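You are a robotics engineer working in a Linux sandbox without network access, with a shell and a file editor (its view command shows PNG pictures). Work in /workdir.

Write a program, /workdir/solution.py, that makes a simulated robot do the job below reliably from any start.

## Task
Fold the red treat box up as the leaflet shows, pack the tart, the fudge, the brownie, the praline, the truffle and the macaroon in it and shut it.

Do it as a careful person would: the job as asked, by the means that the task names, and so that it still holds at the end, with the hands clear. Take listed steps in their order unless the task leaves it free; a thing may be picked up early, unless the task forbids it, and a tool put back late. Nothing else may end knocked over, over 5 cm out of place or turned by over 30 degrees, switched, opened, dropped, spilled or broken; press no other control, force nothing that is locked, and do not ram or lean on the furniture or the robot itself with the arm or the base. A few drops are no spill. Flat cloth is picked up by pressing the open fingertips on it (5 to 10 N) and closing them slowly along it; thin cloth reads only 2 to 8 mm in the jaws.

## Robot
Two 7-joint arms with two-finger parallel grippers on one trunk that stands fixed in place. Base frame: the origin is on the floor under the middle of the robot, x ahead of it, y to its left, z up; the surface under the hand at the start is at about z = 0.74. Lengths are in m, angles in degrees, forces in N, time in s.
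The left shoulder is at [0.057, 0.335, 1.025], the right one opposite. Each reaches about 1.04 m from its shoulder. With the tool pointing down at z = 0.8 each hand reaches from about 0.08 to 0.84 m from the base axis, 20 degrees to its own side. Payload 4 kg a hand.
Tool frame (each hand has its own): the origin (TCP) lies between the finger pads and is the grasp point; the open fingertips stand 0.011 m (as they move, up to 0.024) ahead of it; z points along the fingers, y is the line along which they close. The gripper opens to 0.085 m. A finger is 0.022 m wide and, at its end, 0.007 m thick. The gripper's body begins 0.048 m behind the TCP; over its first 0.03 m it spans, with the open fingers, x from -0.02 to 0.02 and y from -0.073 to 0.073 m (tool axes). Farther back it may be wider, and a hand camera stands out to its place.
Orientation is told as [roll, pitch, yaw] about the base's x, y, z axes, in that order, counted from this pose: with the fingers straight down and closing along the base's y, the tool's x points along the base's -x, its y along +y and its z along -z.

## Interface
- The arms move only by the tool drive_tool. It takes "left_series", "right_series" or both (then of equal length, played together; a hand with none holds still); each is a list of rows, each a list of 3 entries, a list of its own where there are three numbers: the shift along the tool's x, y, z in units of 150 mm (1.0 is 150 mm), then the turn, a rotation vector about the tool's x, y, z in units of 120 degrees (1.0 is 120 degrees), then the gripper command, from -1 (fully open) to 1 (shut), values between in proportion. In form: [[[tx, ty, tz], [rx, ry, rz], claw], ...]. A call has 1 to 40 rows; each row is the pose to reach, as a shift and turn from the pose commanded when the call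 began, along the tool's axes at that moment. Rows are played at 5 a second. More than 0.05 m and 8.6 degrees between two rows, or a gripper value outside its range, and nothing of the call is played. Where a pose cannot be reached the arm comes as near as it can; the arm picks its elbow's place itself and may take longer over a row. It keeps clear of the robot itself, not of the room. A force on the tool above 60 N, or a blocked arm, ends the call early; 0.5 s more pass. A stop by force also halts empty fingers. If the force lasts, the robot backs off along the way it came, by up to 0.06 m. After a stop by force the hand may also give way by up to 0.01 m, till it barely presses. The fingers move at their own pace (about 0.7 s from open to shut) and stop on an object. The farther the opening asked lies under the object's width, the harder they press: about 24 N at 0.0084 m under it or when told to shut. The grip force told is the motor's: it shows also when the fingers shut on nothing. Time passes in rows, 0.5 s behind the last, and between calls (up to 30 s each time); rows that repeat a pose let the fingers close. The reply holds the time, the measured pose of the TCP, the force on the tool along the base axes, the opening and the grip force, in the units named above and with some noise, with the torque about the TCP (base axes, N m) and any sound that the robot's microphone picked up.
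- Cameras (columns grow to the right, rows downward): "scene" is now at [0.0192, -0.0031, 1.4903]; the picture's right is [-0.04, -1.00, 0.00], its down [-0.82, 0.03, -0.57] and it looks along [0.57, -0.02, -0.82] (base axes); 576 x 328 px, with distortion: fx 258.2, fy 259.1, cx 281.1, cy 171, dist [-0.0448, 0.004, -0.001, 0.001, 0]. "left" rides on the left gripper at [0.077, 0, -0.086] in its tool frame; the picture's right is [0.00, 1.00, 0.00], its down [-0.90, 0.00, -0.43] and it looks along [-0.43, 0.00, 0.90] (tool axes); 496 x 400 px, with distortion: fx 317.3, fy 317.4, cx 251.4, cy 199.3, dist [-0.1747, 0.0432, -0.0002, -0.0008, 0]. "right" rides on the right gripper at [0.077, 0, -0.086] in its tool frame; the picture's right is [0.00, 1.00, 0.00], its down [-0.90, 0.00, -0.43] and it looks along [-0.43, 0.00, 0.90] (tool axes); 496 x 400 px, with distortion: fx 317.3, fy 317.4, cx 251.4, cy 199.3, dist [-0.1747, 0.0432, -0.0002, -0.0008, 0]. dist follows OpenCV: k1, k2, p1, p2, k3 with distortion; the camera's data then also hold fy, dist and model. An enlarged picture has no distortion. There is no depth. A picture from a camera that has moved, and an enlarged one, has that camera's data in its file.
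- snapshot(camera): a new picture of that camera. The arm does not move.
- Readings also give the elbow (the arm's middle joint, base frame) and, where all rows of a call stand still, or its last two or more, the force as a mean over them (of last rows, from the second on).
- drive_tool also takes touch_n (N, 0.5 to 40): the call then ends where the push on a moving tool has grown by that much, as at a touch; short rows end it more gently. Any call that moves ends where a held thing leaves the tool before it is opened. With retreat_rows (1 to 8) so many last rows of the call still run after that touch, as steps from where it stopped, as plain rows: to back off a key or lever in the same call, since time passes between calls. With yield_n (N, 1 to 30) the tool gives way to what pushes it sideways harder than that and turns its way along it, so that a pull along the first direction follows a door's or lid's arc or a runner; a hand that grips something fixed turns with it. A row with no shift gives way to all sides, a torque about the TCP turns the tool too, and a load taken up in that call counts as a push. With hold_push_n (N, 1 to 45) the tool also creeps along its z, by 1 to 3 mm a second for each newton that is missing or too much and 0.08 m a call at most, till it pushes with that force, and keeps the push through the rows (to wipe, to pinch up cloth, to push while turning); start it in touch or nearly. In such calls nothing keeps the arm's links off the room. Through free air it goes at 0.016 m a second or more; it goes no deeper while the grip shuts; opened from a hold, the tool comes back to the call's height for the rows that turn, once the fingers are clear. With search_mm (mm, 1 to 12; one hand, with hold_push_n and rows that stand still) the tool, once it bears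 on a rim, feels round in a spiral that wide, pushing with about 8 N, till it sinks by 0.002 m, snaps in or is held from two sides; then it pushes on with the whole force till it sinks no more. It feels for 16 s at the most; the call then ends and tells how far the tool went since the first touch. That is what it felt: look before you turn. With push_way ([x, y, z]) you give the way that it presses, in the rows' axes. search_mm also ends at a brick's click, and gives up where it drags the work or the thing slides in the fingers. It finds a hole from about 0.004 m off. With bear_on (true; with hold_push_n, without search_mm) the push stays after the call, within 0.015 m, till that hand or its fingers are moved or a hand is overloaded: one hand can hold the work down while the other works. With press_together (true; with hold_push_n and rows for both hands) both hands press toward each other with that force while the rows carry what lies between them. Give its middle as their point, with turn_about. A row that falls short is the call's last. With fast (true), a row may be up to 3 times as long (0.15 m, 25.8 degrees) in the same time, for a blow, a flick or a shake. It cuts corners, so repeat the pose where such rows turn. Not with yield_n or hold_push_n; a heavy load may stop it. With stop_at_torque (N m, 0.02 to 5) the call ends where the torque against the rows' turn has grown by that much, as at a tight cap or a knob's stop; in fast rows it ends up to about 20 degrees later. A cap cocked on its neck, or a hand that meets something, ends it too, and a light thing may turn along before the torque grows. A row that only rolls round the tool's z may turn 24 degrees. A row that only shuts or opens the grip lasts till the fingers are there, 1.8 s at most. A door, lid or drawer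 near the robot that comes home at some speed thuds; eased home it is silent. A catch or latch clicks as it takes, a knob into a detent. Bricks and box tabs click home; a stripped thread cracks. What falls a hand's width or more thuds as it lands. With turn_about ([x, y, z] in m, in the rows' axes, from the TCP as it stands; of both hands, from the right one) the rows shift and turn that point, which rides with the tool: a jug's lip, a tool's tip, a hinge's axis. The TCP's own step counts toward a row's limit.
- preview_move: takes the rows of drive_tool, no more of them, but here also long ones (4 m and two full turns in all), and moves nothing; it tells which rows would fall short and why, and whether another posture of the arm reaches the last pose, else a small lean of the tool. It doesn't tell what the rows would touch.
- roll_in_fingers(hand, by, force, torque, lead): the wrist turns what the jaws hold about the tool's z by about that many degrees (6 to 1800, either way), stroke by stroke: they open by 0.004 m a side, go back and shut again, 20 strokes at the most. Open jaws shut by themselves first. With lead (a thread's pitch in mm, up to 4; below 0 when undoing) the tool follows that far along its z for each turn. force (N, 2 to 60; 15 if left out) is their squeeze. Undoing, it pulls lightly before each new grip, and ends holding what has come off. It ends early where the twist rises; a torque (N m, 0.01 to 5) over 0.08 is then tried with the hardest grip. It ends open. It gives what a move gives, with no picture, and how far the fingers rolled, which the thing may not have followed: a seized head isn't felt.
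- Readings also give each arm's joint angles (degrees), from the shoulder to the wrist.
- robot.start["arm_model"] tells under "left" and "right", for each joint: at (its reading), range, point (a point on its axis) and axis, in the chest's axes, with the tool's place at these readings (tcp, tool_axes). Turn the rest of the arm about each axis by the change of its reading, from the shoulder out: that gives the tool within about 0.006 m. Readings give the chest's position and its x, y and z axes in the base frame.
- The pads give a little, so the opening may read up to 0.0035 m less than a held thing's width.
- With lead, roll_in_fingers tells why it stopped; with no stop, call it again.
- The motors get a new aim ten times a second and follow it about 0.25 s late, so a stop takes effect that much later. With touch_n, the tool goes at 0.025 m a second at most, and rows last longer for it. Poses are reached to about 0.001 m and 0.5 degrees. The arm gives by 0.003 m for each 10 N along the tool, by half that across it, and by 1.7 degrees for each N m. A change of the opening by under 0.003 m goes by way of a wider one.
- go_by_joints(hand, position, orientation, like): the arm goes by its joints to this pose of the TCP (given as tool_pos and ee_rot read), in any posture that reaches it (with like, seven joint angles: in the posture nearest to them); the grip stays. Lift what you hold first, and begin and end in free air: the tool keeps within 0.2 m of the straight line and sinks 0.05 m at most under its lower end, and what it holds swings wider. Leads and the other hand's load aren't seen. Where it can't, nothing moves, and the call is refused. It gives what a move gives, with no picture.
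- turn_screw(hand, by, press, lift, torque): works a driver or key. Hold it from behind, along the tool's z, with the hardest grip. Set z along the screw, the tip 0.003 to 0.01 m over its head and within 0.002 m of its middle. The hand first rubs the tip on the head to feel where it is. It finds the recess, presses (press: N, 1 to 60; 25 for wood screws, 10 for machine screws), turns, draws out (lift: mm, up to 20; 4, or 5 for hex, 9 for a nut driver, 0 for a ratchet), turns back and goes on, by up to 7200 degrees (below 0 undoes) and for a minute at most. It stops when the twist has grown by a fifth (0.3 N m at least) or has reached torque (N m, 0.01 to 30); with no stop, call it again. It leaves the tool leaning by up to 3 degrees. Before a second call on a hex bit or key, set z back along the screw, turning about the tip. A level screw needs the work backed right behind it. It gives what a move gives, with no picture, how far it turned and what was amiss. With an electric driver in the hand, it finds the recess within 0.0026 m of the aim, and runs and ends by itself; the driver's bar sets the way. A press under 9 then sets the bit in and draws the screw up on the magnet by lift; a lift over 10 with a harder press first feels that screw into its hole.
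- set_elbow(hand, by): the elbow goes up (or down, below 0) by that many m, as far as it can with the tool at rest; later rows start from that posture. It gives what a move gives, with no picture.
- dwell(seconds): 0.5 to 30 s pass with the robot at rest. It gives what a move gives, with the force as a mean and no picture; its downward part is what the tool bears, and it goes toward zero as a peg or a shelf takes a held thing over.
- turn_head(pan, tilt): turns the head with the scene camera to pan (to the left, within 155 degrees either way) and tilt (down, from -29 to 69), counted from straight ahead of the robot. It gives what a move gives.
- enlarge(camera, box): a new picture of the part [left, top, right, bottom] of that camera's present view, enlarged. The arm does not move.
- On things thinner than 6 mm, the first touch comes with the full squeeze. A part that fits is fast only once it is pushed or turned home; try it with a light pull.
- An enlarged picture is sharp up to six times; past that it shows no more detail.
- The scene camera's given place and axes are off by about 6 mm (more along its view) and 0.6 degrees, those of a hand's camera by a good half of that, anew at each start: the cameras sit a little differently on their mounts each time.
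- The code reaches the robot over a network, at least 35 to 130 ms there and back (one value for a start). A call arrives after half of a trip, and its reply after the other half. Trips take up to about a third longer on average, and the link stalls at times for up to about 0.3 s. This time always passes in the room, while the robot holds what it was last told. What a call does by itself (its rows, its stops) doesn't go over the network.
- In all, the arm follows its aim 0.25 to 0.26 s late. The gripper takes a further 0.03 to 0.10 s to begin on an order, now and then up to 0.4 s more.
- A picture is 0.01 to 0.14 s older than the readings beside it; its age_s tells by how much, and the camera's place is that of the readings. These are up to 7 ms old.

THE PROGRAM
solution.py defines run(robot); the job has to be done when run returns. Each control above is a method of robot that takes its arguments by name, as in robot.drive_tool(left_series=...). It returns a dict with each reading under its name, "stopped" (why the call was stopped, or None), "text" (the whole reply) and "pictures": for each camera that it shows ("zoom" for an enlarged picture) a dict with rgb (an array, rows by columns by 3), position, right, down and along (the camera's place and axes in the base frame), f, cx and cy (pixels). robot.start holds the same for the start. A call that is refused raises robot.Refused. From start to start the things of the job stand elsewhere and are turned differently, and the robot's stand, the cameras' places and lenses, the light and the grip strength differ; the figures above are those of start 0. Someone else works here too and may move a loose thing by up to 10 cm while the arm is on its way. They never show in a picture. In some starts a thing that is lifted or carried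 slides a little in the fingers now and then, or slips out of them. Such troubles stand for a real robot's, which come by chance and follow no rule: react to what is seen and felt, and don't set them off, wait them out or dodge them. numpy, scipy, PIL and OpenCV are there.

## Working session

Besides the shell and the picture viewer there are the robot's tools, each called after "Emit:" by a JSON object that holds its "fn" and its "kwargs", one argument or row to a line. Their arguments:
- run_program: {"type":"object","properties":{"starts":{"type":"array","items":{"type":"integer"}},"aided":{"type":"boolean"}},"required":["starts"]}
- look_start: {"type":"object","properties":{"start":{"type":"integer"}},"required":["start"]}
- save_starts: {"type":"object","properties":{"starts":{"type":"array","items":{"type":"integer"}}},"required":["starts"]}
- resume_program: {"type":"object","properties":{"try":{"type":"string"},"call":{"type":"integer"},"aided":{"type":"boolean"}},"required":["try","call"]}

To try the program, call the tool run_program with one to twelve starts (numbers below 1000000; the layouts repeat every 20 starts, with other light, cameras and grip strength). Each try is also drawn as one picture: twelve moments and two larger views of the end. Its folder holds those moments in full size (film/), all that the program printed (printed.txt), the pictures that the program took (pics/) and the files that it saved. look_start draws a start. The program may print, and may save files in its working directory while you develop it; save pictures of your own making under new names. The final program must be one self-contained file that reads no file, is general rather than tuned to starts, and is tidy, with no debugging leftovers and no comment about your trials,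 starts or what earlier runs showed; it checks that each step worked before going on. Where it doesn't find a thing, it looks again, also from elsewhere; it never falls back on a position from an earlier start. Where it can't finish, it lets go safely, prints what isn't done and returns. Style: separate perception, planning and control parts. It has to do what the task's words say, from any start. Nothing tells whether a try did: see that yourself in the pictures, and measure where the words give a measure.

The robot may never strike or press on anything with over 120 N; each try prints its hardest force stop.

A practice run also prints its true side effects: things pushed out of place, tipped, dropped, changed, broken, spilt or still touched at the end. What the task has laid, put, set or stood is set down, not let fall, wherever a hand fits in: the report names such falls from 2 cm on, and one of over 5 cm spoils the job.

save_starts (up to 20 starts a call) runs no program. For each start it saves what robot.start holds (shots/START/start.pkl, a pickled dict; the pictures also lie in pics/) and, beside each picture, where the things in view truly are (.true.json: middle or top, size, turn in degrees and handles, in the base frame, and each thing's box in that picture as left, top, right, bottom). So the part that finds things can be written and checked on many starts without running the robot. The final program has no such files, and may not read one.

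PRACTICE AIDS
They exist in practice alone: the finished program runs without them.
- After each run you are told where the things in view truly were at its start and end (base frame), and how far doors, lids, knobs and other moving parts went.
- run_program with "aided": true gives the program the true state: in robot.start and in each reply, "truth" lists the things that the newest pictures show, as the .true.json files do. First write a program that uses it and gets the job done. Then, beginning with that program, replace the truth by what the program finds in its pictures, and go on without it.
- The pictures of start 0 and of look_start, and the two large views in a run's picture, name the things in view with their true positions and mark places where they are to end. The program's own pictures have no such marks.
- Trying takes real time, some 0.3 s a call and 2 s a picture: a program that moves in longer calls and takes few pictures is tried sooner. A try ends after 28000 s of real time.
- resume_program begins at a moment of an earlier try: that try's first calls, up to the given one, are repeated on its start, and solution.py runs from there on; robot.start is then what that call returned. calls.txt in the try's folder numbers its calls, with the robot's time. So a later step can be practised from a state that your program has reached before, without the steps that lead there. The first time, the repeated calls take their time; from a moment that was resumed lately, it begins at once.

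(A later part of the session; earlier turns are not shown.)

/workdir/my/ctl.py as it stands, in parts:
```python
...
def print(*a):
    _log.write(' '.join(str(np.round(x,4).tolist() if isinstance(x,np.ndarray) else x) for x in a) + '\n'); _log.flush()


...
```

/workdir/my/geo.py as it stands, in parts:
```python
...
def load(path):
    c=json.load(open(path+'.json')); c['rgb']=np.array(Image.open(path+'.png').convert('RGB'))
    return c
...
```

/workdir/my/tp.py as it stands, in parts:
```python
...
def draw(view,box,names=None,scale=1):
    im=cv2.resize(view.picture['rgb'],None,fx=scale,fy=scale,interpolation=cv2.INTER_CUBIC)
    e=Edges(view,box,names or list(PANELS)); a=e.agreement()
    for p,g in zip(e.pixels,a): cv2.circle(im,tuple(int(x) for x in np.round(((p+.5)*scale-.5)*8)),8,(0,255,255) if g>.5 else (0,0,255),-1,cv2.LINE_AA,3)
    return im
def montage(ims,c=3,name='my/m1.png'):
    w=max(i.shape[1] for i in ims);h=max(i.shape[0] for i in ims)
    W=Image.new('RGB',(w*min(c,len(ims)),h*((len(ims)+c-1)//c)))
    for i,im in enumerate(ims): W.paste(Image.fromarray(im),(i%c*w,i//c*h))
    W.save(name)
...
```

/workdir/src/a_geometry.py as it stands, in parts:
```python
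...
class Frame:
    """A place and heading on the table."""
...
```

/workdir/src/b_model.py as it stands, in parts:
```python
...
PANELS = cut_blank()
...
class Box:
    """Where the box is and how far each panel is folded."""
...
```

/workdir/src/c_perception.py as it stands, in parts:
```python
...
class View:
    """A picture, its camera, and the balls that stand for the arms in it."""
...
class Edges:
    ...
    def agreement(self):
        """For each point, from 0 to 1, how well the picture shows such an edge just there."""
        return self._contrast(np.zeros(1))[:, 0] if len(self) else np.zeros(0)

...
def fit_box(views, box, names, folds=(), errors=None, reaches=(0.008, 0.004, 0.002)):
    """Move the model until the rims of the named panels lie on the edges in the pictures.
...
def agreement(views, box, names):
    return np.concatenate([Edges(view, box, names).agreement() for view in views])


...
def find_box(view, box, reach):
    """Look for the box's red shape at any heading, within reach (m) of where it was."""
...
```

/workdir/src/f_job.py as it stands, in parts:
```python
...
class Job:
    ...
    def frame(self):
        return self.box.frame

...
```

```bash
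cd /workdir; for r in 025 026 027 028 029 030; do echo "=== $r"; cat runs/${r}_start17/log.txt | cut -c1-200 | grep -v "^   J" | head -40; done
```

```text
=== 025
LOOK f t121 L(-117,67,91)F(0,-0,1)w0 R(2,-55,3)F(-3,-3,36)w0 | lbe=86 lfe=84 ls=89 rbe=95 rfe=81 rs=87 | box(0,0,1) -179.0 0
touch t125 L(-2,230,-0)F(-1,1,1)w0 R(2,-55,3)F(-2,-4,36)w0 | lbe=86 ls=89 rbe=95 rfe=81 rs=87 | box(0,0,1) -179.0 0
press t127 L(-1,224,0)F(-3,14,4)w0 R(2,-55,3)F(-2,-4,34)w0 | lbe=86 ls=89 rbe=95 rfe=81 rs=87 | box(0,0,1) -179.0 0
arc t129 L(-1,201,46)F(-2,7,4)w0 R(2,-56,3)F(-2,-4,36)w0 | iw=38 lbe=86 ls=89 rbe=95 rfe=81 rs=87 wt=17 | box(-0,-1,1) -179.0 0
under t132 L(-0,227,3)F(0,-1,0)w0 R(2,-55,3)F(-2,-3,36)w0 | iw=14 lbe=86 ls=89 rbe=95 rfe=81 rs=87 wt=2 | box(0,0,1) -179.0 0
up t134 L(1,170,75)F(-1,2,0)w0 R(2,-55,3)F(-1,-5,34)w0 | fw=32 iw=34 lbe=86 ls=89 rbe=95 rfe=81 rs=87 wt=16 | box(0,0,1) -179.0 0
up t137 L(-0,125,76)F(1,2,2)w0 R(2,-54,3)F(-1,-3,35)w0 | fw=70 iw=26 lbe=86 lfe=87 ls=86 rbe=95 rfe=86 wt=10 | box(0,0,1) -179.0 0
LOOK f t137 L(-0,125,76)F(1,2,2)w0 R(2,-54,3)F(-1,-3,35)w0 | fw=70 iw=26 lbe=86 lfe=87 ls=86 rbe=95 rfe=86 wt=10 | box(0,0,1) -179.0 0
over t139 L(-0,85,71)F(-2,5,6)w0 R(2,-54,3)F(-1,-2,36)w0 | fw=91 iw=34 lbe=86 lfe=99 ls=86 rbe=95 rfe=94 wt=25 | box(0,0,1) -179.0 0
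open t140 L(-0,87,65)F(-1,0,6)w35 R(2,-54,3)F(-1,-4,35)w0 | fw=91 iw=34 lbe=86 lfe=98 ls=86 rbe=95 rfe=93 wt=32 | box(0,0,1) -179.0 0
flat t141 L(-0,90,59)F(-0,-1,6)w37 R(2,-54,3)F(-0,-3,34)w0 | fw=85 iw=36 lbe=86 lfe=89 ls=86 rbe=95 rfe=89 wt=44 | box(0,0,1) -179.0 0
flat t142 L(1,91,55)F(-1,0,9)w36 R(2,-54,3)F(-2,-4,35)w0 | fw=84 iw=36 lbe=86 lfe=89 ls=86 rbe=95 rfe=89 wt=49 | box(0,0,1) -179.0 0
down t144 L(1,90,48)F(1,0,7)w34 R(2,-54,3)F(-1,-4,36)w0 | fw=89 iw=29 lbe=86 lfe=89 ls=86 rbe=95 rfe=92 wt=45 | box(0,1,1) -179.0 0
down t145 L(1,89,46)F(1,3,10)w33 R(2,-54,3)F(-2,-3,36)w0 | fw=91 iw=30 lbe=86 lfe=92 ls=86 rbe=95 rfe=95 wt=46 | box(0,1,1) -179.0 0
down t146 L(1,90,39)F(1,6,14)w32 R(2,-54,3)F(-0,-3,34)w0 | fw=91 iw=32 lbe=86 lfe=100 ls=86 rbe=95 rfe=96 wt=51 | box(0,1,1) -179.0 0
down t147 L(1,89,31)F(4,2,12)w37 R(2,-54,3)F(-2,-3,36)w0 | fw=91 iw=37 lbe=86 lfe=99 ls=86 rbe=95 rfe=97 wt=57 | box(0,1,1) -179.0 0
down t148 L(1,90,28)F(5,-1,10)w37 R(2,-54,3)F(-2,-4,36)w0 | fw=90 iw=40 lbe=86 lfe=93 ls=86 rbe=95 rfe=96 wt=58 | box(0,1,1) -179.0 0
STOP stopped in row 2 (left hand): the held thing left the tool; the commanded pose is now the measured one
pinch t149 L(-1,90,27)F(-2,-0,5)w37 R(2,-54,3)F(-2,-3,35)w0 | fw=88 iw=36 lbe=86 lfe=92 ls=86 rbe=95 rfe=92 wt=64 | box(0,1,1) -179.0 0
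pinch t150 L(-1,91,26)F(-3,-1,8)w37 R(2,-54,3)F(-1,-4,35)w0 | fw=88 iw=36 lbe=86 lfe=91 ls=86 rbe=95 rfe=92 wt=67 | box(0,1,1) -179.0 0
LOOK pinch t150 L(-1,91,26)F(-3,-1,8)w37 R(2,-54,3)F(-1,-4,35)w0 | fw=88 iw=36 lbe=86 lfe=91 ls=86 rbe=95 rfe=92 wt=67 | box(0,1,1) -179.0 0
released t152 L(0,94,26)F(-2,-1,6)w56 R(2,-54,3)F(-2,-3,35)w0 | fw=89 iw=32 lbe=86 lfe=93 ls=86 rbe=95 rfe=93 wt=66 | box(0,1,1) -179.0 0
LOOK end t154 L(5,298,173)F(-1,0,-1)w47 R(2,-54,3)F(-2,-3,35)w0 | fw=50 lbe=86 lfe=84 ls=86 rbe=95 rfe=84 rs=86 | box(0,1,1) -179.0 0
=== 026
LOOK f t121 L(-117,67,91)F(0,-0,1)w0 R(2,-55,3)F(-3,-3,36)w0 | lbe=86 lfe=84 ls=89 rbe=95 rfe=81 rs=87 | box(0,0,1) -179.0 0
touch t125 L(-2,230,-0)F(-0,0,0)w0 R(2,-55,3)F(-3,-3,34)w0 | lbe=86 ls=89 rbe=95 rfe=81 rs=87 | box(0,0,1) -179.0 0
press t127 L(-1,224,0)F(-3,15,8)w0 R(2,-55,3)F(-2,-5,35)w0 | lbe=86 ls=89 rbe=95 rfe=81 rs=87 | box(0,0,1) -179.0 0
arc t129 L(-1,201,46)F(-2,7,4)w0 R(2,-56,3)F(-2,-4,36)w0 | iw=36 lbe=86 ls=89 rbe=95 rfe=81 rs=87 wt=19 | box(-0,-1,1) -179.0 0
under t131 L(-0,226,3)F(-0,-0,0)w0 R(2,-55,3)F(-1,-4,35)w0 | iw=13 lbe=86 ls=89 rbe=95 rfe=81 rs=87 wt=4 | box(0,0,1) -179.0 0
up t134 L(0,169,75)F(1,2,1)w0 R(2,-55,3)F(-2,-3,36)w0 | fw=35 iw=30 lbe=86 ls=89 rbe=95 rfe=81 rs=87 wt=16 | box(0,0,1) -179.0 0
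up t137 L(-0,125,76)F(1,2,1)w0 R(2,-54,3)F(-3,-3,36)w0 | fw=70 iw=23 lbe=86 lfe=87 ls=86 rbe=95 rfe=86 wt=11 | box(0,0,1) -179.0 0
LOOK f t137 L(-0,125,76)F(1,2,1)w0 R(2,-54,3)F(-3,-3,36)w0 | fw=70 iw=23 lbe=86 lfe=87 ls=86 rbe=95 rfe=86 wt=11 | box(0,0,1) -179.0 0
over t139 L(0,85,74)F(-1,4,6)w0 R(2,-54,3)F(-2,-2,34)w0 | fw=91 iw=31 lbe=86 lfe=93 ls=86 rbe=95 rfe=92 wt=20 | box(0,0,1) -179.0 0
open t140 L(1,89,63)F(-1,1,6)w40 R(2,-54,3)F(-2,-3,35)w0 | fw=91 iw=33 lbe=86 lfe=101 ls=86 rbe=95 rfe=95 wt=33 | box(0,0,1) -179.0 0
flat t141 L(0,90,54)F(-1,2,9)w38 R(2,-54,3)F(-2,-3,34)w0 | fw=91 iw=33 lbe=86 lfe=96 ls=86 rbe=95 rfe=97 wt=58 | box(0,0,1) -179.0 0
down t142 L(1,86,53)F(0,0,12)w35 R(2,-54,3)F(-1,-3,35)w0 | fw=91 iw=36 lbe=86 lfe=98 ls=86 rbe=95 rfe=97 wt=60 | box(0,0,1) -179.0 0
down t143 L(-2,89,37)F(0,-1,3)w31 R(2,-54,3)F(-1,-4,36)w0 | fw=88 iw=46 lbe=86 lfe=89 ls=88 rbe=95 rfe=89 wt=84 | box(0,1,1) -179.0 0
down t144 L(-2,87,39)F(-2,0,4)w29 R(2,-54,3)F(-2,-3,36)w0 | fw=88 iw=45 lbe=86 lfe=89 ls=88 rbe=95 rfe=89 wt=85 | box(0,1,1) -179.0 0
down t145 L(-0,89,37)F(-3,1,6)w25 R(2,-54,3)F(-1,-3,34)w0 | fw=88 iw=54 lbe=86 lfe=90 ls=89 rbe=95 rfe=90 wt=87 | box(0,1,1) -179.0 0
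STOP stopped in row 2 (left hand): the held thing left the tool; the commanded pose is now the measured one
down t146 L(1,90,31)F(1,-1,0)w21 R(2,-54,3)F(-2,-3,36)w0 | fw=89 iw=62 lbe=86 lfe=90 ls=89 rbe=95 rfe=90 wt=93 | box(0,1,1) -179.0 0
down t147 L(1,92,31)F(1,-0,3)w18 R(2,-54,3)F(-2,-4,36)w0 | fw=89 iw=68 lbe=86 lfe=90 ls=90 rbe=95 rfe=90 wt=93 | box(0,1,1) -179.0 0
pinch t149 L(1,92,31)F(1,2,9)w18 R(2,-54,3)F(-1,-3,35)w0 | fw=89 iw=69 lbe=86 lfe=90 ls=90 rbe=95 rfe=90 wt=93 | box(0,1,1) -179.0 0
grip 24.3
pinch t150 L(1,92,31)F(2,1,21)w18 R(2,-54,3)F(-2,-3,35)w0 | fw=89 iw=69 lbe=86 lfe=90 ls=90 rbe=95 rfe=90 wt=92 | box(0,1,1) -179.0 0
pinch t151 L(1,92,31)F(-2,4,35)w18 R(2,-54,3)F(-1,-3,34)w0 | fw=89 iw=69 lbe=86 lfe=90 ls=90 rbe=95 rfe=90 wt=92 | box(0,1,1) -179.0 0
LOOK pinch t151 L(1,92,31)F(-2,4,35)w18 R(2,-54,3)F(-1,-3,34)w0 | fw=89 iw=69 lbe=86 lfe=90 ls=90 rbe=95 rfe=90 wt=92 | box(0,1,1) -179.0 0
released t152 L(-6,97,3)F(-1,1,4)w48 R(2,-54,3)F(-2,-3,35)w0 | fw=89 iw=69 lbe=86 lfe=90 ls=90 rbe=95 rfe=90 wt=92 | box(0,1,1) -179.0 0
LOOK end t155 L(-1,300,150)F(0,1,0)w48 R(2,-54,3)F(-2,-3,36)w0 | fw=50 iw=39 lbe=86 lfe=86 ls=89 rbe=95 rfe=84 rs=87 | box(0,1,1) -179.0 0
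=== 027
LOOK f t121 L(-117,67,91)F(0,-0,1)w0 R(2,-55,3)F(-3,-3,36)w0 | lbe=86 lfe=84 ls=89 rbe=95 rfe=81 rs=87 | box(0,0,1) -179.0 0
touch t125 L(-2,230,-0)F(-0,-0,-0)w0 R(2,-55,3)F(-3,-3,34)w0 | lbe=86 ls=89 rbe=95 rfe=81 rs=87 | box(0,0,1) -179.0 0
press t127 L(-1,224,0)F(-3,15,8)w0 R(2,-55,3)F(-2,-5,35)w0 | lbe=86 ls=89 rbe=95 rfe=81 rs=87 | box(0,0,1) -179.0 0
arc t129 L(-1,201,46)F(-2,7,4)w0 R(2,-56,3)F(-2,-4,36)w0 | iw=37 lbe=86 ls=89 rbe=95 rfe=81 rs=87 wt=18 | box(-0,-1,1) -179.0 0
under t132 L(-0,226,2)F(-0,-0,0)w0 R(2,-55,3)F(-1,-4,36)w0 | iw=14 lbe=86 ls=89 rbe=95 rfe=81 rs=87 wt=4 | box(0,0,1) -179.0 0
up t134 L(0,170,76)F(1,2,1)w0 R(2,-55,3)F(-2,-3,35)w0 | fw=34 iw=30 lbe=86 ls=89 rbe=95 rfe=81 rs=87 wt=15 | box(0,0,1) -179.0 0
up t137 L(-0,124,76)F(-0,3,1)w0 R(2,-54,3)F(-2,-4,35)w0 | fw=71 iw=24 lbe=86 lfe=87 ls=86 rbe=95 rfe=86 wt=11 | box(0,0,1) -179.0 0
LOOK f t137 L(-0,124,76)F(-0,3,1)w0 R(2,-54,3)F(-2,-4,35)w0 | fw=71 iw=24 lbe=86 lfe=87 ls=86 rbe=95 rfe=86 wt=11 | box(0,0,1) -179.0 0
over t139 L(0,84,75)F(-2,3,6)w0 R(2,-54,3)F(-2,-4,35)w0 | fw=91 iw=32 lbe=86 lfe=92 ls=86 rbe=95 rfe=92 wt=18 | box(0,0,1) -179.0 0
open t140 L(1,90,62)F(-1,2,6)w38 R(2,-54,3)F(-2,-3,35)w0 | fw=91 iw=34 lbe=86 lfe=101 ls=86 rbe=95 rfe=95 wt=37 | box(0,0,1) -179.0 0
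flat t141 L(1,89,54)F(-0,2,8)w38 R(2,-54,3)F(-1,-4,36)w0 | fw=91 iw=34 lbe=86 lfe=100 ls=86 rbe=95 rfe=98 wt=56 | box(0,0,1) -179.0 0
down t142 L(1,87,52)F(-0,1,11)w34 R(2,-54,3)F(-1,-4,35)w0 | fw=91 iw=37 lbe=86 lfe=101 ls=86 rbe=95 rfe=98 wt=58 | box(0,0,1) -179.0 0
down t143 L(0,87,42)F(3,-2,6)w32 R(2,-54,3)F(-2,-4,35)w0 | fw=90 iw=60 lbe=86 lfe=94 ls=87 rbe=95 rfe=94 wt=69 | box(0,0,1) -179.0 0
down t144 L(-2,87,34)F(-0,-1,6)w31 R(2,-54,3)F(-1,-3,35)w0 | fw=88 iw=59 lbe=86 lfe=89 ls=88 rbe=95 rfe=89 wt=76 | box(0,1,1) -179.0 0
low t146 L(-1,84,4)F(-1,-2,2)w36 R(2,-54,3)F(-1,-3,35)w0 | fw=89 iw=60 lbe=86 lfe=90 ls=89 rbe=95 rfe=90 wt=92 | box(0,1,1) -179.0 0
STOP stopped in row 2 (left hand): the held thing left the tool; the commanded pose is now the measured one
low t147 L(-0,86,5)F(2,-2,-1)w29 R(2,-54,3)F(-1,-2,36)w0 | fw=89 iw=67 lbe=86 lfe=90 ls=89 rbe=95 rfe=90 wt=92 | box(0,1,1) -179.0 0
pinch t149 L(-0,96,4)F(-2,5,-4)w9 R(2,-54,3)F(-2,-3,34)w0 | fw=90 iw=111 lbe=86 lfe=90 ls=89 rbe=95 rfe=90 wt=69 | box(0,1,1) -179.0 0
grip 17.2
LOOK pinch t149 L(-0,96,4)F(-2,5,-4)w9 R(2,-54,3)F(-2,-3,34)w0 | fw=90 iw=111 lbe=86 lfe=90 ls=89 rbe=95 rfe=90 wt=69 | box(0,1,1) -179.0 0
seat t150 L(-0,96,4)F(-3,5,1)w9 R(2,-54,3)F(-0,-2,36)w0 | fw=90 iw=111 lbe=86 lfe=90 ls=89 rbe=95 rfe=90 wt=69 | box(1,1,1) -179.0 0
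released t151 L(0,89,17)F(-0,-1,1)w38 R(2,-54,3)F(-2,-4,35)w0 | fw=88 iw=86 lbe=86 lfe=89 ls=89 rbe=95 rfe=89 wt=67 | box(1,1,1) -179.0 0
away t154 L(3,288,167)F(0,0,0)w37 R(2,-54,3)F(-2,-3,35)w0 | fw=51 iw=61 lbe=86 lfe=87 ls=89 rbe=95 rfe=85 rs=87 | box(1,1,1) -179.0 0
LOOK end t154 L(3,288,167)F(0,0,0)w37 R(2,-54,3)F(-2,-3,35)w0 | fw=51 iw=61 lbe=86 lfe=87 ls=89 rbe=95 rfe=85 rs=87 | box(1,1,1) -179.0 0
=== 028
LOOK f t121 L(-117,67,91)F(0,-0,1)w0 R(2,-55,3)F(-3,-3,36)w0 | lbe=86 lfe=84 ls=89 rbe=95 rfe=81 rs=87 | box(0,0,1) -179.0 0
touch t125 L(-2,230,-0)F(-1,1,1)w0 R(2,-55,3)F(-2,-4,36)w0 | lbe=86 ls=89 rbe=95 rfe=81 rs=87 | box(0,0,1) -179.0 0
press t127 L(-1,224,0)F(-3,14,4)w0 R(2,-55,3)F(-2,-4,34)w0 | lbe=86 ls=89 rbe=95 rfe=81 rs=87 | box(0,0,1) -179.0 0
arc t129 L(-1,202,46)F(-2,7,5)w0 R(2,-56,3)F(-2,-4,36)w0 | iw=37 lbe=86 ls=89 rbe=95 rfe=81 rs=87 wt=18 | box(-0,-1,1) -179.0 0
under t132 L(0,226,3)F(0,-1,-0)w0 R(2,-55,3)F(-2,-3,36)w0 | iw=14 lbe=86 ls=89 rbe=95 rfe=81 rs=87 wt=3 | box(0,0,1) -179.0 0
up t134 L(-0,170,75)F(0,3,1)w0 R(2,-55,3)F(-2,-4,35)w0 | fw=32 iw=33 lbe=86 ls=89 rbe=95 rfe=81 rs=87 wt=16 | box(0,0,1) -179.0 0
up t138 L(-0,124,76)F(0,1,2)w0 R(2,-54,3)F(-3,-3,34)w0 | fw=71 iw=24 lbe=86 lfe=87 ls=86 rbe=95 rfe=86 wt=10 | box(0,0,1) -179.0 0
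LOOK f t138 L(-0,124,76)F(0,1,2)w0 R(2,-54,3)F(-3,-3,34)w0 | fw=71 iw=24 lbe=86 lfe=87 ls=86 rbe=95 rfe=86 wt=10 | box(0,0,1) -179.0 0
over t139 L(0,84,74)F(-2,3,5)w0 R(2,-54,3)F(-1,-3,34)w0 | fw=91 iw=32 lbe=86 lfe=92 ls=86 rbe=95 rfe=92 wt=18 | box(0,0,1) -179.0 0
open t141 L(0,89,64)F(-1,1,8)w40 R(2,-54,3)F(-2,-4,35)w0 | fw=91 iw=35 lbe=86 lfe=100 ls=86 rbe=95 rfe=95 wt=30 | box(0,0,1) -179.0 0
flat t142 L(0,90,53)F(-2,2,9)w38 R(2,-54,3)F(-2,-3,34)w0 | fw=91 iw=36 lbe=86 lfe=96 ls=86 rbe=95 rfe=97 wt=57 | box(0,0,1) -179.0 0
down t143 L(0,87,53)F(1,1,13)w34 R(2,-54,3)F(-1,-2,34)w0 | fw=91 iw=39 lbe=86 lfe=99 ls=86 rbe=95 rfe=97 wt=58 | box(0,0,1) -179.0 0
down t144 L(0,86,44)F(1,-1,9)w33 R(2,-54,3)F(-1,-4,35)w0 | fw=91 iw=70 lbe=86 lfe=93 ls=86 rbe=95 rfe=94 wt=56 | box(0,1,1) -179.0 0
down t145 L(-1,87,31)F(1,-2,4)w30 R(2,-54,3)F(-1,-3,35)w0 | fw=88 iw=82 lbe=86 lfe=89 ls=86 rbe=95 rfe=89 wt=61 | box(0,1,1) -179.0 0
low t146 L(-1,85,14)F(0,-2,3)w34 R(2,-54,3)F(-1,-3,35)w0 | fw=88 iw=92 lbe=86 lfe=89 ls=87 rbe=95 rfe=89 wt=60 | box(0,1,1) -179.0 0
low t147 L(-0,87,11)F(-1,0,3)w27 R(2,-54,3)F(-2,-2,35)w0 | fw=89 iw=100 lbe=86 lfe=90 ls=87 rbe=95 rfe=90 wt=60 | box(0,1,1) -179.0 0
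pinch t148 L(-0,96,9)F(-2,4,-0)w9 R(2,-54,3)F(-2,-4,36)w0 | fw=90 iw=116 lbe=86 lfe=90 ls=88 rbe=95 rfe=90 wt=64 | box(0,1,1) -179.0 0
grip 16.1
seat t150 L(1,95,7)F(-7,10,18)w9 R(2,-54,3)F(-0,-2,35)w0 | fw=90 iw=116 lbe=86 lfe=90 ls=88 rbe=95 rfe=90 wt=64 | box(1,1,1) -179.0 0
17.0 ['stopped', 'text', 'time', 'chest position', 'chest axes', 'head pan, tilt', 'truth', 'pictures']
seat t152 L(2,95,3)F(-9,13,30)w9 R(2,-54,3)F(-0,-3,34)w0 | fw=90 iw=116 lbe=86 lfe=90 ls=88 rbe=95 rfe=90 wt=64 | box(1,-0,1) -179.0 0
16.8 ['stopped', 'text', 'time', 'chest position', 'chest axes', 'head pan, tilt', 'truth', 'pictures']
seat t154 L(2,95,3)F(-12,17,40)w9 R(2,-54,3)F(-1,-3,36)w0 | fw=90 iw=116 lbe=86 lfe=90 ls=88 rbe=95 rfe=90 wt=64 | box(1,-0,1) -179.0 0
16.3 ['stopped', 'text', 'time', 'chest position', 'chest axes', 'head pan, tilt', 'truth', 'pictures']
LOOK pinch t154 L(2,95,3)F(-12,17,40)w9 R(2,-54,3)F(-1,-3,36)w0 | fw=90 iw=116 lbe=86 lfe=90 ls=88 rbe=95 rfe=90 wt=64 | box(1,-0,1) -179.0 0
eased t155 L(2,95,3)F(1,4,6)w9 R(2,-54,3)F(-2,-4,38)w0 | fw=90 iw=117 lbe=86 lfe=90 ls=88 rbe=95 rfe=90 wt=63 | box(1,-0,1) -179.0 0
released t156 L(0,91,9)F(1,-4,-2)w31 R(2,-54,3)F(-3,-3,37)w0 | fw=89 iw=111 lbe=86 lfe=90 ls=88 rbe=95 rfe=90 wt=51 | box(1,-0,1) -179.0 0
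away t158 L(4,293,161)F(-0,1,-1)w30 R(2,-54,3)F(-2,-4,35)w0 | fw=51 iw=68 lbe=86 lfe=86 ls=88 rbe=95 rfe=85 rs=87 | box(0,1,1) -179.0 0
LOOK end t158 L(4,293,161)F(-0,1,-1)w30 R(2,-54,3)F(-2,-4,35)w0 | fw=51 iw=68 lbe=86 lfe=86 ls=88 rbe=95 rfe=85 rs=87 | box(0,1,1) -179.0 0
=== 029
start t148 L(-0,94,9)F(-2,4,0)w9 R(2,-55,3)F(-2,-3,36)w0 | fw=90 iw=116 lbe=86 lfe=90 ls=88 rbe=95 rfe=90 wt=64 | box(0,0,1) -179.0 0
lean t150 L(1,94,19)F(4,1,-10)w10 R(2,-55,4)F(-2,-3,38)w0 | bw=2 fw=90 iw=117 lbe=86 lfe=90 ls=88 rbe=95 rfe=90 wt=62 | box(0,0,4) -179.0 2
seat t152 L(1,95,13)F(-5,10,13)w9 R(2,-55,3)F(-1,-4,35)w0 | fw=90 iw=117 lbe=86 lfe=90 ls=88 rbe=95 rfe=90 wt=62 | box(0,0,1) -179.0 0
16.6 [0.25, 0.03, 0.07]
seat t154 L(2,94,13)F(-8,12,25)w10 R(2,-55,3)F(0,-3,34)w0 | fw=90 iw=117 lbe=86 lfe=90 ls=88 rbe=95 rfe=90 wt=63 | box(0,0,1) -179.0 0
16.7 [0.31, 0.02, 0.07]
NOTE ['heard: click, click']
seat t155 L(2,94,10)F(-9,15,37)w10 R(2,-55,3)F(-2,-4,35)w0 | fw=90 iw=100 lbe=86 lfe=90 ls=89 rbe=95 rfe=90 wt=81 | box(0,0,1) -179.0 0
17.5 [0.41, -0.18, 0.34]
LOOK pinch t155 L(2,94,10)F(-9,15,37)w10 R(2,-55,3)F(-2,-4,35)w0 | fw=90 iw=100 lbe=86 lfe=90 rbe=95 rfe=90 wt=81 | box(0,0,1) -179.0 0
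eased t156 L(2,94,10)F(-4,10,16)w10 R(2,-55,3)F(-2,-4,37)w0 | fw=90 iw=99 lbe=86 lfe=90 rbe=95 rfe=90 wt=81 | box(0,0,1) -179.0 0
released t158 L(1,92,11)F(-2,5,8)w30 R(2,-55,3)F(-3,-3,37)w0 | fw=90 iw=98 lbe=86 lfe=91 rbe=95 rfe=91 wt=81 | box(0,0,1) -179.0 0
away t160 L(4,291,154)F(-0,1,0)w30 R(2,-55,3)F(-3,-3,37)w0 | fw=90 iw=99 lbe=86 ls=89 rbe=95 rs=89 wt=80 | box(0,0,1) -179.0 0
LOOK end t160 L(4,291,154)F(-0,1,0)w30 R(2,-55,3)F(-3,-3,37)w0 | fw=90 iw=99 lbe=86 ls=89 rbe=95 rs=89 wt=80 | box(0,0,1) -179.0 0
=== 030
start t155 L(2,94,10)F(-10,14,37)w9 R(2,-55,3)F(-1,-3,36)w0 | fw=90 iw=100 lbe=86 ls=89 rbe=95 rs=89 wt=81 | box(0,0,1) -179.0 0
eased t156 L(2,94,10)F(-9,14,36)w9 R(2,-55,3)F(-1,-3,36)w0 | fw=90 iw=99 lbe=86 ls=89 rbe=95 rs=89 wt=81 | box(0,0,1) -179.0 0
eased t157 L(2,94,10)F(-4,8,14)w9 R(2,-55,3)F(-3,-4,37)w0 | fw=90 iw=99 lbe=86 ls=89 rbe=95 rs=89 wt=82 | box(0,0,1) -179.0 0
let go t158 L(3,89,10)F(-1,2,12)w9 R(-2,-54,101)F(-1,-0,-0)w0 | fw=90 iw=99 lbe=86 ls=89 rbe=95 rs=89 wt=82 | box(-0,-6,2) 180.0 0
slid t160 L(1,199,10)F(0,-3,12)w9 R(-160,-140,122)F(-1,-0,0)w0 | bw=-1 fw=90 iw=99 lbe=86 ls=89 rbe=94 rs=89 wt=82 | box(1,104,3) -179.0 1
released t161 L(1,97,11)F(-0,-1,12)w30 R(-166,-241,122)F(-0,1,-0)w0 | bw=-3 fw=90 iw=98 lbe=86 ls=89 lid=-2 rbe=94 rs=89 wt=82 | box(0,0,5) -179.0 2
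away t164 L(-2,56,102)F(-0,-0,-0)w0 R(-166,-241,122)F(-0,1,1)w0 | fw=90 iw=98 lbe=86 ls=89 rbe=94 rs=89 wt=82 | box(-1,4,2) -179.0 0
hold t168 L(-1,-203,5)F(-4,7,21)w0 R(-165,-245,122)F(-0,1,-0)w0 | iw=98 lbe=86 ls=89 rbe=94 rs=89 wt=82 | box(2,-3,2) -179.0 0
brace t169 L(-3,-200,5)F(1,2,27)w0 R(-167,-242,122)F(-0,-0,1)w0 | iw=98 lbe=86 ls=89 rbe=94 rs=89 wt=82 | box(0,0,2) -179.0 0
touch t172 L(-3,-200,5)F(-2,7,35)w0 R(-150,-245,0)F(-0,-0,0)w0 | iw=98 lbe=86 ls=89 rbe=94 rs=89 wt=82 | box(0,0,2) -179.0 0
press 0.1 t174 L(-3,-200,5)F(-1,6,35)w0 R(-144,-246,0)F(-15,-0,10)w0 | iw=98 lbe=86 ls=89 rbe=94 rs=89 wt=82 | box(0,0,2) -179.0 0
arc t176 L(-1,-201,5)F(1,7,35)w0 R(-131,-247,30)F(-15,-2,5)w0 | iw=98 lbe=86 ls=89 rbe=94 rw=39 rs=89 wt=82 | box(0,0,2) -178.0 0
under t178 L(-4,-200,5)F(0,7,36)w0 R(-149,-289,3)F(1,-0,1)w0 | iw=98 lbe=86 ls=89 rbe=94 rw=12 rs=89 wt=82 | box(0,0,2) -178.0 0
over t181 L(-4,-201,5)F(1,6,35)w0 R(-78,-291,26)F(-5,-0,3)w0 | iw=98 lbe=86 ls=89 rbe=94 rw=133 rs=89 wt=82 | box(-0,-1,2) -178.0 0
over 142 t182 L(-4,-201,5)F(2,7,35)w0 R(-74,-291,23)F(-4,-1,3)w0 | iw=98 lbe=86 ls=89 rbe=94 rw=141 rs=89 wt=82 | box(-0,-1,2) -178.0 0
dwell t189 L(-4,-201,5)F(1,4,35)w0 R(-74,-291,22)F(-4,-1,2)w0 | iw=98 lbe=86 ls=89 rbe=94 rw=142 rs=89 wt=82 | box(-0,-1,2) -178.0 0
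back t191 L(-4,-201,5)F(2,5,35)w0 R(-123,-288,77)F(-1,-0,0)w0 | iw=98 lbe=86 ls=89 rbe=94 rw=83 rs=89 wt=82 | box(-0,-1,2) -178.0 0
NOTE ['stops so far: 1']
```

```bash
cd /workdir; for r in 039_start1 039_start7 040_start1 040_start7 040_start17; do echo "== $r"; grep -E "^  (crease|settle)" runs/$r/log.txt | cut -c1-150 | head -12; done; echo; sed -n '/^SV1 /,$p' runs/040_start15/log.txt | cut -c1-200; cat runs/040_start12/log.txt | cut -c1-200
```

```text
== 039_start1
  crease #84 t120 L(-0,59,5)F(6,1,27) R(-72,-40,29)F(-7,0,8) | nbe=-7 nfe=-7 ns=139 box(1,0,0)
  settle #85 t121 L(-0,59,5)F(5,1,26) R(-69,-40,25)F(-9,1,12) | nbe=-22 nfe=-22 ns=145 box(1,0,0)
  crease #86 t126 L(-0,59,5)F(6,1,26) R(-68,-40,24)F(-8,2,10) | nbe=-28 nfe=-28 ns=147 box(1,0,0)
  crease #87 t129 L(-0,59,5)F(5,1,26) R(-138,-41,86)F(0,1,-0) | nbe=-12 nfe=-12 ns=86 box(1,0,0)
  crease #101 t149 L(-0,58,4)F(-5,0,26) R(73,-40,32)F(4,0,6) | fbe=-2 ffe=-2 fs=136 nfe=-12 ns=86 box(-0,-1,0)
  settle #102 t150 L(-0,58,4)F(-5,1,27) R(70,-39,29)F(5,-0,9) | fbe=-13 ffe=-13 fs=142 nfe=-12 ns=86 box(-0,-1,0)
  settle #103 t151 L(-0,58,4)F(-6,0,27) R(69,-39,27)F(5,1,12) | fbe=-22 ffe=-22 fs=145 nfe=-12 ns=86 box(-0,-1,0)
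  settle #104 t152 L(-0,58,4)F(-5,1,26) R(68,-39,25)F(3,1,14) | fbe=-29 ffe=-29 fs=148 nfe=-12 ns=86 box(-0,-1,0)
  crease #105 t157 L(-0,58,4)F(-6,-0,27) R(65,-39,21)F(2,2,9) | fbe=-55 ffe=-55 fs=154 nfe=-12 ns=86 box(-0,-1,0)
  crease #106 t159 L(-0,58,4)F(-5,-1,27) R(137,-42,81)F(-1,-0,-1) | fbe=-25 ffe=-25 fs=90 nfe=-12 ns=86 box(-0,-1,0)
== 039_start7
  crease #49 t71 L(-5,61,4)F(7,-0,30) R(-71,-41,28)F(-8,1,10) | nbe=-10 nfe=-10 ns=141 box(-0,-0,0)
  settle #50 t72 L(-5,61,4)F(6,0,31) R(-69,-40,26)F(-9,-2,10) | nbe=-22 nfe=-22 ns=145 box(-0,-0,0)
  crease #51 t78 L(-5,61,4)F(6,1,30) R(-68,-40,25)F(-7,-2,9) | nbe=-28 nfe=-28 ns=147 box(-0,-0,0)
  crease #52 t79 L(-5,61,4)F(7,1,30) R(-140,-38,89)F(0,0,-0) | nbe=-12 nfe=-12 ns=86 box(-0,-0,0)
  crease #66 t98 L(-6,60,4)F(-8,-2,32) R(72,-38,30)F(5,0,6) | fbe=-3 ffe=-3 fs=137 nfe=-12 ns=86 box(-1,-1,0)
  settle #67 t99 L(-6,60,4)F(-6,-2,32) R(69,-38,27)F(3,2,12) | fbe=-15 ffe=-15 fs=142 nfe=-12 ns=86 box(-1,-1,0)
  settle #68 t100 L(-6,60,4)F(-6,-1,32) R(68,-39,26)F(3,4,13) | fbe=-23 ffe=-23 fs=145 nfe=-12 ns=86 box(-1,-1,0)
  settle #69 t101 L(-6,61,4)F(-7,-1,33) R(68,-39,24)F(4,7,12) | fbe=-27 ffe=-27 fs=146 nfe=-12 ns=86 box(-1,-1,0)
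  crease #70 t106 L(-6,60,4)F(-6,-2,32) R(68,-40,24)F(4,7,12) | fbe=-28 ffe=-28 fs=147 nfe=-12 ns=86 box(-1,-1,0)
  crease #71 t108 L(-6,60,4)F(-7,-1,33) R(136,-47,80)F(-1,-0,0) | fbe=-12 ffe=-12 fs=87 nfe=-12 ns=86 box(-1,-1,0)
== 040_start1
  crease #52 t81 L(-2,58,5)F(6,-1,27) R(-70,-40,29)F(-6,1,10) | nbe=-8 nfe=-8 ns=139 box(1,-0,0)
  crease #53 t87 L(-2,58,5)F(7,-1,27) R(-69,-40,28)F(-4,0,8) | nbe=-14 nfe=-14 ns=141 box(1,-0,0)
  crease #54 t88 L(-2,58,5)F(6,-1,28) R(-141,-41,87)F(-1,0,-0) | nbe=-1 nfe=-1 ns=82 box(1,-0,0)
  crease #68 t108 L(-4,57,5)F(-5,-1,29) R(73,-40,31)F(5,-0,4) | fbe=-3 ffe=-3 fs=136 nfe=-1 ns=82 box(-0,-0,0)
  settle #69 t109 L(-4,57,5)F(-5,-1,28) R(70,-40,28)F(7,1,10) | fbe=-14 ffe=-14 fs=142 nfe=-1 ns=82 box(-0,-0,0)
  crease #70 t115 L(-4,57,5)F(-6,-0,28) R(69,-40,26)F(6,-1,8) | fbe=-23 ffe=-23 fs=145 nfe=-1 ns=82 box(-0,-0,0)
  crease #71 t117 L(-3,57,5)F(-5,-1,28) R(135,-39,82)F(-0,-0,-1) | fbe=-9 ffe=-9 fs=84 nfe=-1 ns=82 box(-0,-0,0)
== 040_start7
  crease #37 t57 L(-1,58,5)F(7,2,32) R(-71,-40,29)F(-7,1,9) | nbe=-8 nfe=-8 ns=140 box(-0,0,-0)
  crease #38 t62 L(-1,58,5)F(7,1,31) R(-70,-40,28)F(-5,0,7) | nbe=-16 nfe=-16 ns=142 box(-0,0,-0)
  crease #39 t64 L(-1,58,5)F(6,1,32) R(-141,-40,87)F(-0,1,-0) | nbe=-2 nfe=-2 ns=83 box(-0,0,-0)
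  crease #52 t81 L(-1,58,4)F(-5,-1,31) R(72,-41,30)F(4,-0,7) | fbe=-4 ffe=-4 fs=137 nfe=-2 ns=82 box(-1,0,0)
  settle #53 t82 L(-1,58,4)F(-4,-1,32) R(69,-41,27)F(4,-3,13) | fbe=-16 ffe=-16 fs=143 nfe=-2 ns=82 box(-1,0,0)
  crease #54 t88 L(-1,58,4)F(-5,-1,32) R(68,-41,25)F(4,-2,11) | fbe=-26 ffe=-26 fs=146 nfe=-2 ns=82 box(-1,0,0)
  crease #55 t90 L(-1,58,4)F(-5,-1,32) R(138,-38,86)F(-0,1,-0) | fbe=-10 ffe=-10 fs=85 nfe=-2 ns=82 box(-1,0,0)
== 040_start17
  crease #38 t60 L(-2,59,5)F(6,0,31) R(-72,-40,29)F(-5,-2,9) | nbe=-7 nfe=-7 ns=139 box(-0,0,0)
  settle #39 t61 L(-2,59,5)F(6,-1,32) R(-69,-41,26)F(-8,-1,11) | nbe=-21 nfe=-21 ns=145 box(-0,0,0)
  crease #40 t67 L(-2,59,5)F(5,1,31) R(-68,-41,25)F(-7,-2,10) | nbe=-28 nfe=-28 ns=147 box(1,0,0)
  crease #41 t68 L(-2,59,5)F(6,-1,31) R(-139,-39,86)F(-0,-1,0) | nbe=-12 nfe=-12 ns=86 box(-0,0,0)
  crease #55 t88 L(-3,59,5)F(-5,-1,31) R(72,-40,31)F(4,-1,7) | fbe=-3 ffe=-3 fs=137 nfe=-12 ns=86 box(-1,0,0)
  settle #56 t89 L(-3,59,5)F(-5,-2,30) R(69,-40,28)F(5,0,10) | fbe=-14 ffe=-14 fs=142 nfe=-12 ns=86 box(-1,0,0)
  crease #57 t94 L(-3,59,5)F(-6,-2,32) R(68,-40,26)F(4,1,10) | fbe=-22 ffe=-22 fs=144 nfe=-12 ns=86 box(-1,0,0)
  crease #58 t96 L(-3,59,5)F(-6,-2,31) R(137,-41,82)F(1,1,-0) | fbe=-8 ffe=-8 fs=84 nfe=-12 ns=86 box(-1,0,0)

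SV1 #43 moved(-0,0,-0.0) err(-0,-1,0.3)  ag 0.91/296 pics 2 cpu 0.2
  hold #44 t66 L(1,58,7)F(1,1,0) R(1,-281,119)F(-0,0,-0) |  box(-0,-1,0)
  press #45 t68 L(-0,59,5)F(4,-1,21) R(0,-281,119)F(1,-0,-0) |  box(-0,-1,0)
  press #46 t69 L(-0,59,5)F(6,0,28) R(0,-281,119)F(0,0,0) |  box(-0,-1,0)
  press #47 t70 L(-0,59,5)F(7,-1,32) R(0,-281,119)F(0,-0,-1) |  box(-0,-1,0)
  bear #48 t71 L(-0,59,5)F(7,-1,31) R(0,-281,119)F(-0,-0,0) |  box(-0,-1,0)
  pry #49 t75 L(-0,59,5)F(7,-1,32) R(-161,30,10)F(0,1,-0) |  box(-0,-1,0)
  touch #50 t76 L(-0,59,5)F(7,-1,32) R(-161,30,1)F(-0,0,-1) |  box(-0,-1,0)
  pry #51 t78 L(-0,59,5)F(8,-1,30) R(-158,30,1)F(-16,4,6) |  box(-0,-1,0)
  pry #52 t79 L(-0,59,5)F(8,-2,31) R(-153,30,22)F(-14,4,1) | ns=23 box(-0,-1,0)
  pry #53 t81 L(-0,59,5)F(7,-1,31) R(-158,30,17)F(-1,-0,0) | ns=6 box(-0,-1,0)
SV2 #55 moved(-0,0,0.3) err(0,-1,0.0) ns=7 ag 0.91/113 pics 2 cpu 0.5
  bear #56 t82 L(0,59,5)F(8,-1,31) R(-158,30,17)F(-0,0,0) | ns=6 box(0,-1,0)
  pry #57 t84 L(0,59,5)F(7,-1,31) R(-162,30,7)F(-0,0,-0) | ns=6 box(0,-1,0)
  touch #58 t85 L(0,59,5)F(7,-1,32) R(-162,30,1)F(-0,-0,-0) | ns=6 box(0,-1,0) stopped in row 1 (right hand): the force on the tool changed by as much as was asked; the commanded pose now lies on the 
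  pry #59 t87 L(1,59,5)F(8,-2,31) R(-156,28,1)F(-16,3,2) | ns=6 box(1,-1,0)
  pry #60 t88 L(1,59,5)F(8,-1,31) R(-151,28,18)F(-14,2,1) | ns=25 box(1,-1,0)
  pry #61 t90 L(1,59,5)F(7,-2,31) R(-158,29,13)F(0,-0,-1) | ns=8 box(1,-1,0)
SV3 #63 moved(1,-0,0.6) err(0,-1,-0.6) ns=9 ag 0.90/100 pics 2 cpu 0.4
  crease #64 t95 L(1,60,5)F(7,-8,33) R(-78,-41,37)F(-4,0,2) | ns=123 box(3,0,1) the left wrist leant on something, up to 29 N
  settle #65 t96 L(1,60,5)F(6,-10,35) R(-77,-41,37)F(-3,1,3) | ns=124 box(3,0,1) the right wrist leant on something, up to 25 N
  settle #66 t96 L(1,60,5)F(6,-9,34) R(-77,-41,37)F(-4,-0,3) | ns=124 box(3,0,1) the left wrist leant on something, up to 22 N
  settle #67 t97 L(1,60,5)F(6,-9,34) R(-77,-41,37)F(-3,-0,3) | ns=125 box(3,0,1) the left wrist leant on something, up to 22 N
  crease #68 t103 L(1,60,5)F(6,-10,35) R(-77,-41,36)F(-2,-0,2) | ns=125 box(3,1,1) the right wrist leant on something, up to 22 N
  crease #69 t104 L(1,60,5)F(7,-9,35) R(-77,-41,36)F(-3,1,2) | ns=125 box(3,1,1) the right wrist leant on something, up to 22 N
FAIL Failure('the right hand did not get where it was sent') crease:948 <- fold_up:963 <- fold_sides:973 <- dev_run:1228 J 49,49,-12,99,39,8,-93 29,36,-9,130,41,44,-74
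STEP find_blank #0 t0 at 500,-150,740 0.0 J -27,17,-41,93,12,74,164 42,18,-4,82,1,80,135
  find_blank #1 t6 L(-47,450,285)F(0,-0,1)w85 R(-140,-400,283)F(0,-0,-0)w85 |  box(7,59,-28)
  find_blank #2 t15 L(-100,440,283)F(-0,1,-0)w85 R(-140,-400,283)F(-0,1,0)w85 |  box(7,59,-28)
  find_blank #3 t16 L(-100,440,283)F(-0,1,-0)w85 R(-140,-400,283)F(0,0,0)w85 |  box(7,59,-28)
  find_blank #6 t19 L(-100,440,311)F(0,-1,0) R(-139,-400,309)F(-1,1,0) |  box(7,59,-28)
  find_blank #9 t21 L(-100,440,310)F(0,0,0) R(-140,-400,310)F(0,-0,-0) |  box(7,59,-28)
FAIL Failure('the box is not to be seen') locate:506 <- find_blank:863 <- dev_run:1228 J -7,5,-14,96,1,79,-8 -32,8,5,92,-1,80,37
```

```bash
cd /workdir; ls runs/040_start12/pics runs/040_start15/pics | head -40; cat my/tp.py my/tp3.py
```

```text
runs/040_start12/pics:
000_left.json
000_left.png
000_right.json
000_right.png
000_scene.json
000_scene.png
006_scene.json
006_scene.png
007_zoom.json
007_zoom.png
009_scene.json
009_scene.png
010_zoom.json
010_zoom.png
012_scene.json
012_scene.png
013_zoom.json
013_zoom.png

runs/040_start15/pics:
000_left.json
000_left.png
000_right.json
000_right.png
000_scene.json
000_scene.png
006_scene.json
006_scene.png
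007_zoom.json
007_zoom.png
008_zoom.json
008_zoom.png
010_left.json
010_left.png
011_right.json
011_right.png
014_left.json
014_left.png
015_right.json
import pickle,sys,time
exec(open('src/a_geometry.py').read()+open('src/b_model.py').read()+open('src/c_perception.py').read())
from PIL import Image
def T_of(t): return {x['name'].replace('red treat box ','').replace('red treat ',''):x for x in t}
def draw(view,box,names=None,scale=1):
    im=cv2.resize(view.picture['rgb'],None,fx=scale,fy=scale,interpolation=cv2.INTER_CUBIC)
    e=Edges(view,box,names or list(PANELS)); a=e.agreement()
    for p,g in zip(e.pixels,a): cv2.circle(im,tuple(int(x) for x in np.round(((p+.5)*scale-.5)*8)),8,(0,255,255) if g>.5 else (0,0,255),-1,cv2.LINE_AA,3)
    return im
def montage(ims,c=3,name='my/m1.png'):
    w=max(i.shape[1] for i in ims);h=max(i.shape[0] for i in ims)
    W=Image.new('RGB',(w*min(c,len(ims)),h*((len(ims)+c-1)//c)))
    for i,im in enumerate(ims): W.paste(Image.fromarray(im),(i%c*w,i//c*h))
    W.save(name)
if __name__=='__main__':
    allv=[]
    for s in (0,7):
        data=pickle.load(open(f'runs/038_start{s}/views.pkl','rb'))
        b=T_of(data[0][2])['box']; true=Frame([*b['centre'][:2],.74],b['yaw']%360-180)
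        views=[View(c,p,[],np.zeros(6)) for c,p,t,tp in data[1:]]
        errors={}; t=time.time()
        box=fit_box(views,Box(true),list(PANELS),errors=errors,reaches=(.02,.012,.008,.004,.002,.002))
        print(s,round(time.time()-t,1),np.round(true.local(box.frame.origin)*1000,1),round(box.frame.yaw-true.yaw,2))
        for c,e in errors.items(): print('  ',c,np.round(e[:3]*1000,1),np.round(e[3:],2))
        for v in views:
            e=Edges(v,box,list(PANELS)); n=len(e); a=e.agreement().mean(); e.find(.003); m=e.misses(box); print('    ',v.camera,n,len(e),round(a,2),np.round([np.median(m),np.median(np.abs(m))],2))
        allv.append((views,box))
    pickle.dump([([(v.camera,v.picture,v.eye,v.axes) for v in vs],(b.frame.origin,b.frame.yaw)) for vs,b in allv],open('my/cal.pkl','wb'))
    montage([draw(v,allv[0][1]) for v in allv[0][0][:6]])
__name__='x'
exec(open('my/tp.py').read())
ims=[]
for s in range(20):
    st=pickle.load(open(f'shots/{s}/start.pkl','rb'))
    import json; b=T_of(json.load(open(f'shots/{s}/pics/000_scene.true.json'))['things'])['box']
    v=View('scene',st['pictures']['scene'],[],np.zeros(6)); t=time.time()
    box=find_box(v,Box(Frame((.5,-.15,.74),0)),.35); t1=time.time()-t
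    box=fit_box([v],box,list(PANELS),reaches=(.016,.008))
    T=Table(v,box)
    print(s,round(t1,1),np.round((box.frame.origin-b['centre'])[:2]*1000),round(wrap(box.frame.yaw-b['yaw']+180),1),agreement([v],box,list(PANELS)).mean().round(2))
    im=T.plan.rgb.copy(); im[~T.top]*=.45; im[T.top&~T.free]=im[T.top&~T.free]*.5+[0,0,127]
    ims.append(np.ascontiguousarray(im[::-1,::-1]).astype(np.uint8))
montage(ims,4)
```

```bash
cd /workdir; python3 -c "
from PIL import Image
ims=[Image.open(f) for f in ['runs/040_start12/pics/006_scene.png','runs/040_start12/pics/007_zoom.png','runs/040_start15/pics/006_scene.png','runs/040_start15/pics/007_zoom.png']]
W=Image.new('RGB',(1152,656))
for i,im in enumerate(ims): W.paste(im,(i%2*576,i//2*328))
W.save('my/m1.png')"
```

```text
(no output)
```

View /workdir/my/m1.png

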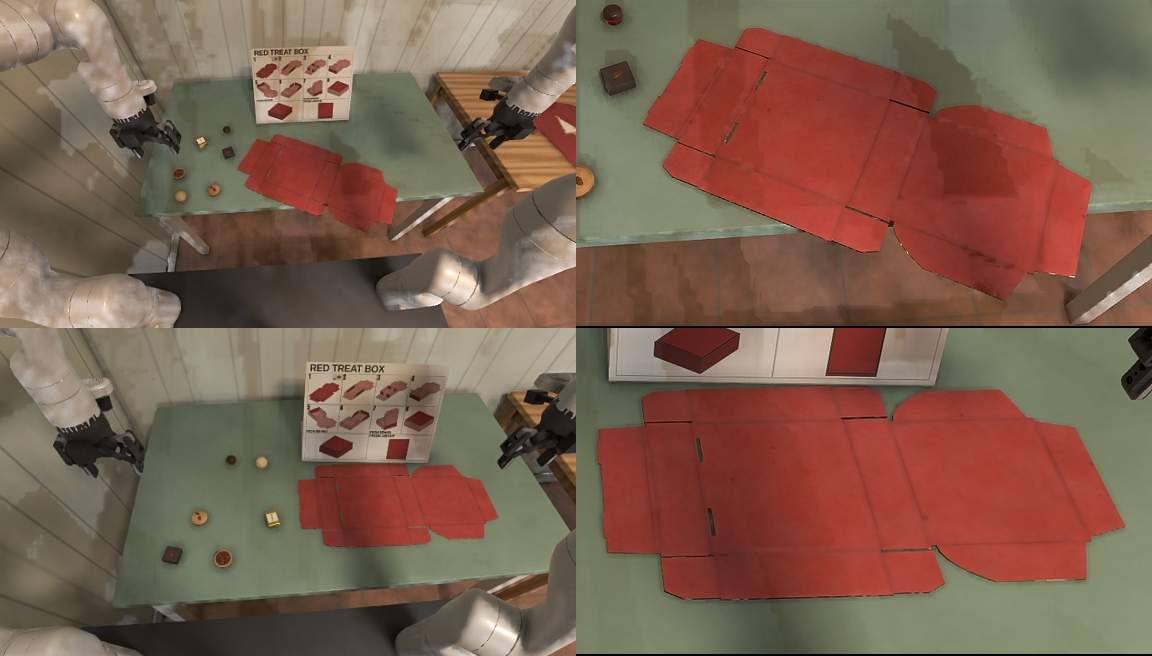

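```bash
cd /workdir; cat runs/040_start12/pics/007_zoom.json | head -30; cat > my/t3.py <<'E'
__name__='x'
exec(open('my/tp.py').read())
import json
def pic(f):
    j=json.load(open(f+'.json')); j=j.get('camera',j) if isinstance(j.get('camera'),dict) else j
    j['rgb']=np.array(Image.open(f+'.png').convert('RGB')); return j
if __name__=='x' and len(sys.argv)>1:
    d='runs/040_start12/pics/'
    w=View('scene',pic(d+'006_scene'),[],np.zeros(6)); z=View('scene',pic(d+'007_zoom'),[],np.zeros(6))
    box=find_box(w,Box(Frame((.5,-.15,.74),0)),.35); print(box.frame.origin,box.frame.yaw)
    b2=fit_box([z],box,list(PANELS),reaches=(0.016,0.008,0.004,0.002)); print(b2.frame.origin,b2.frame.yaw)
    m=agreement([z],b2,list(PANELS)); print(m.sum(),m.mean())
    montage([draw(z,box,scale=1.5),draw(z,b2,scale=1.5)],1)
E
python3 my/t3.py 1
```

```text
{"position": [0.0171, -0.005, 1.4882], "right": [-0.0684, -0.9977, 0.0], "down": [-0.836, 0.0573, -0.5457], "along": [0.5444, -0.0373, -0.838], "f": 643.8, "cx": 188.7, "cy": 128.9, "age_s": 0.024}[ 0.5  -0.09  0.74] -27.0
[ 0.5021737  -0.09206928  0.74      ] -27.547064926740667
140.1648 0.5744459
```

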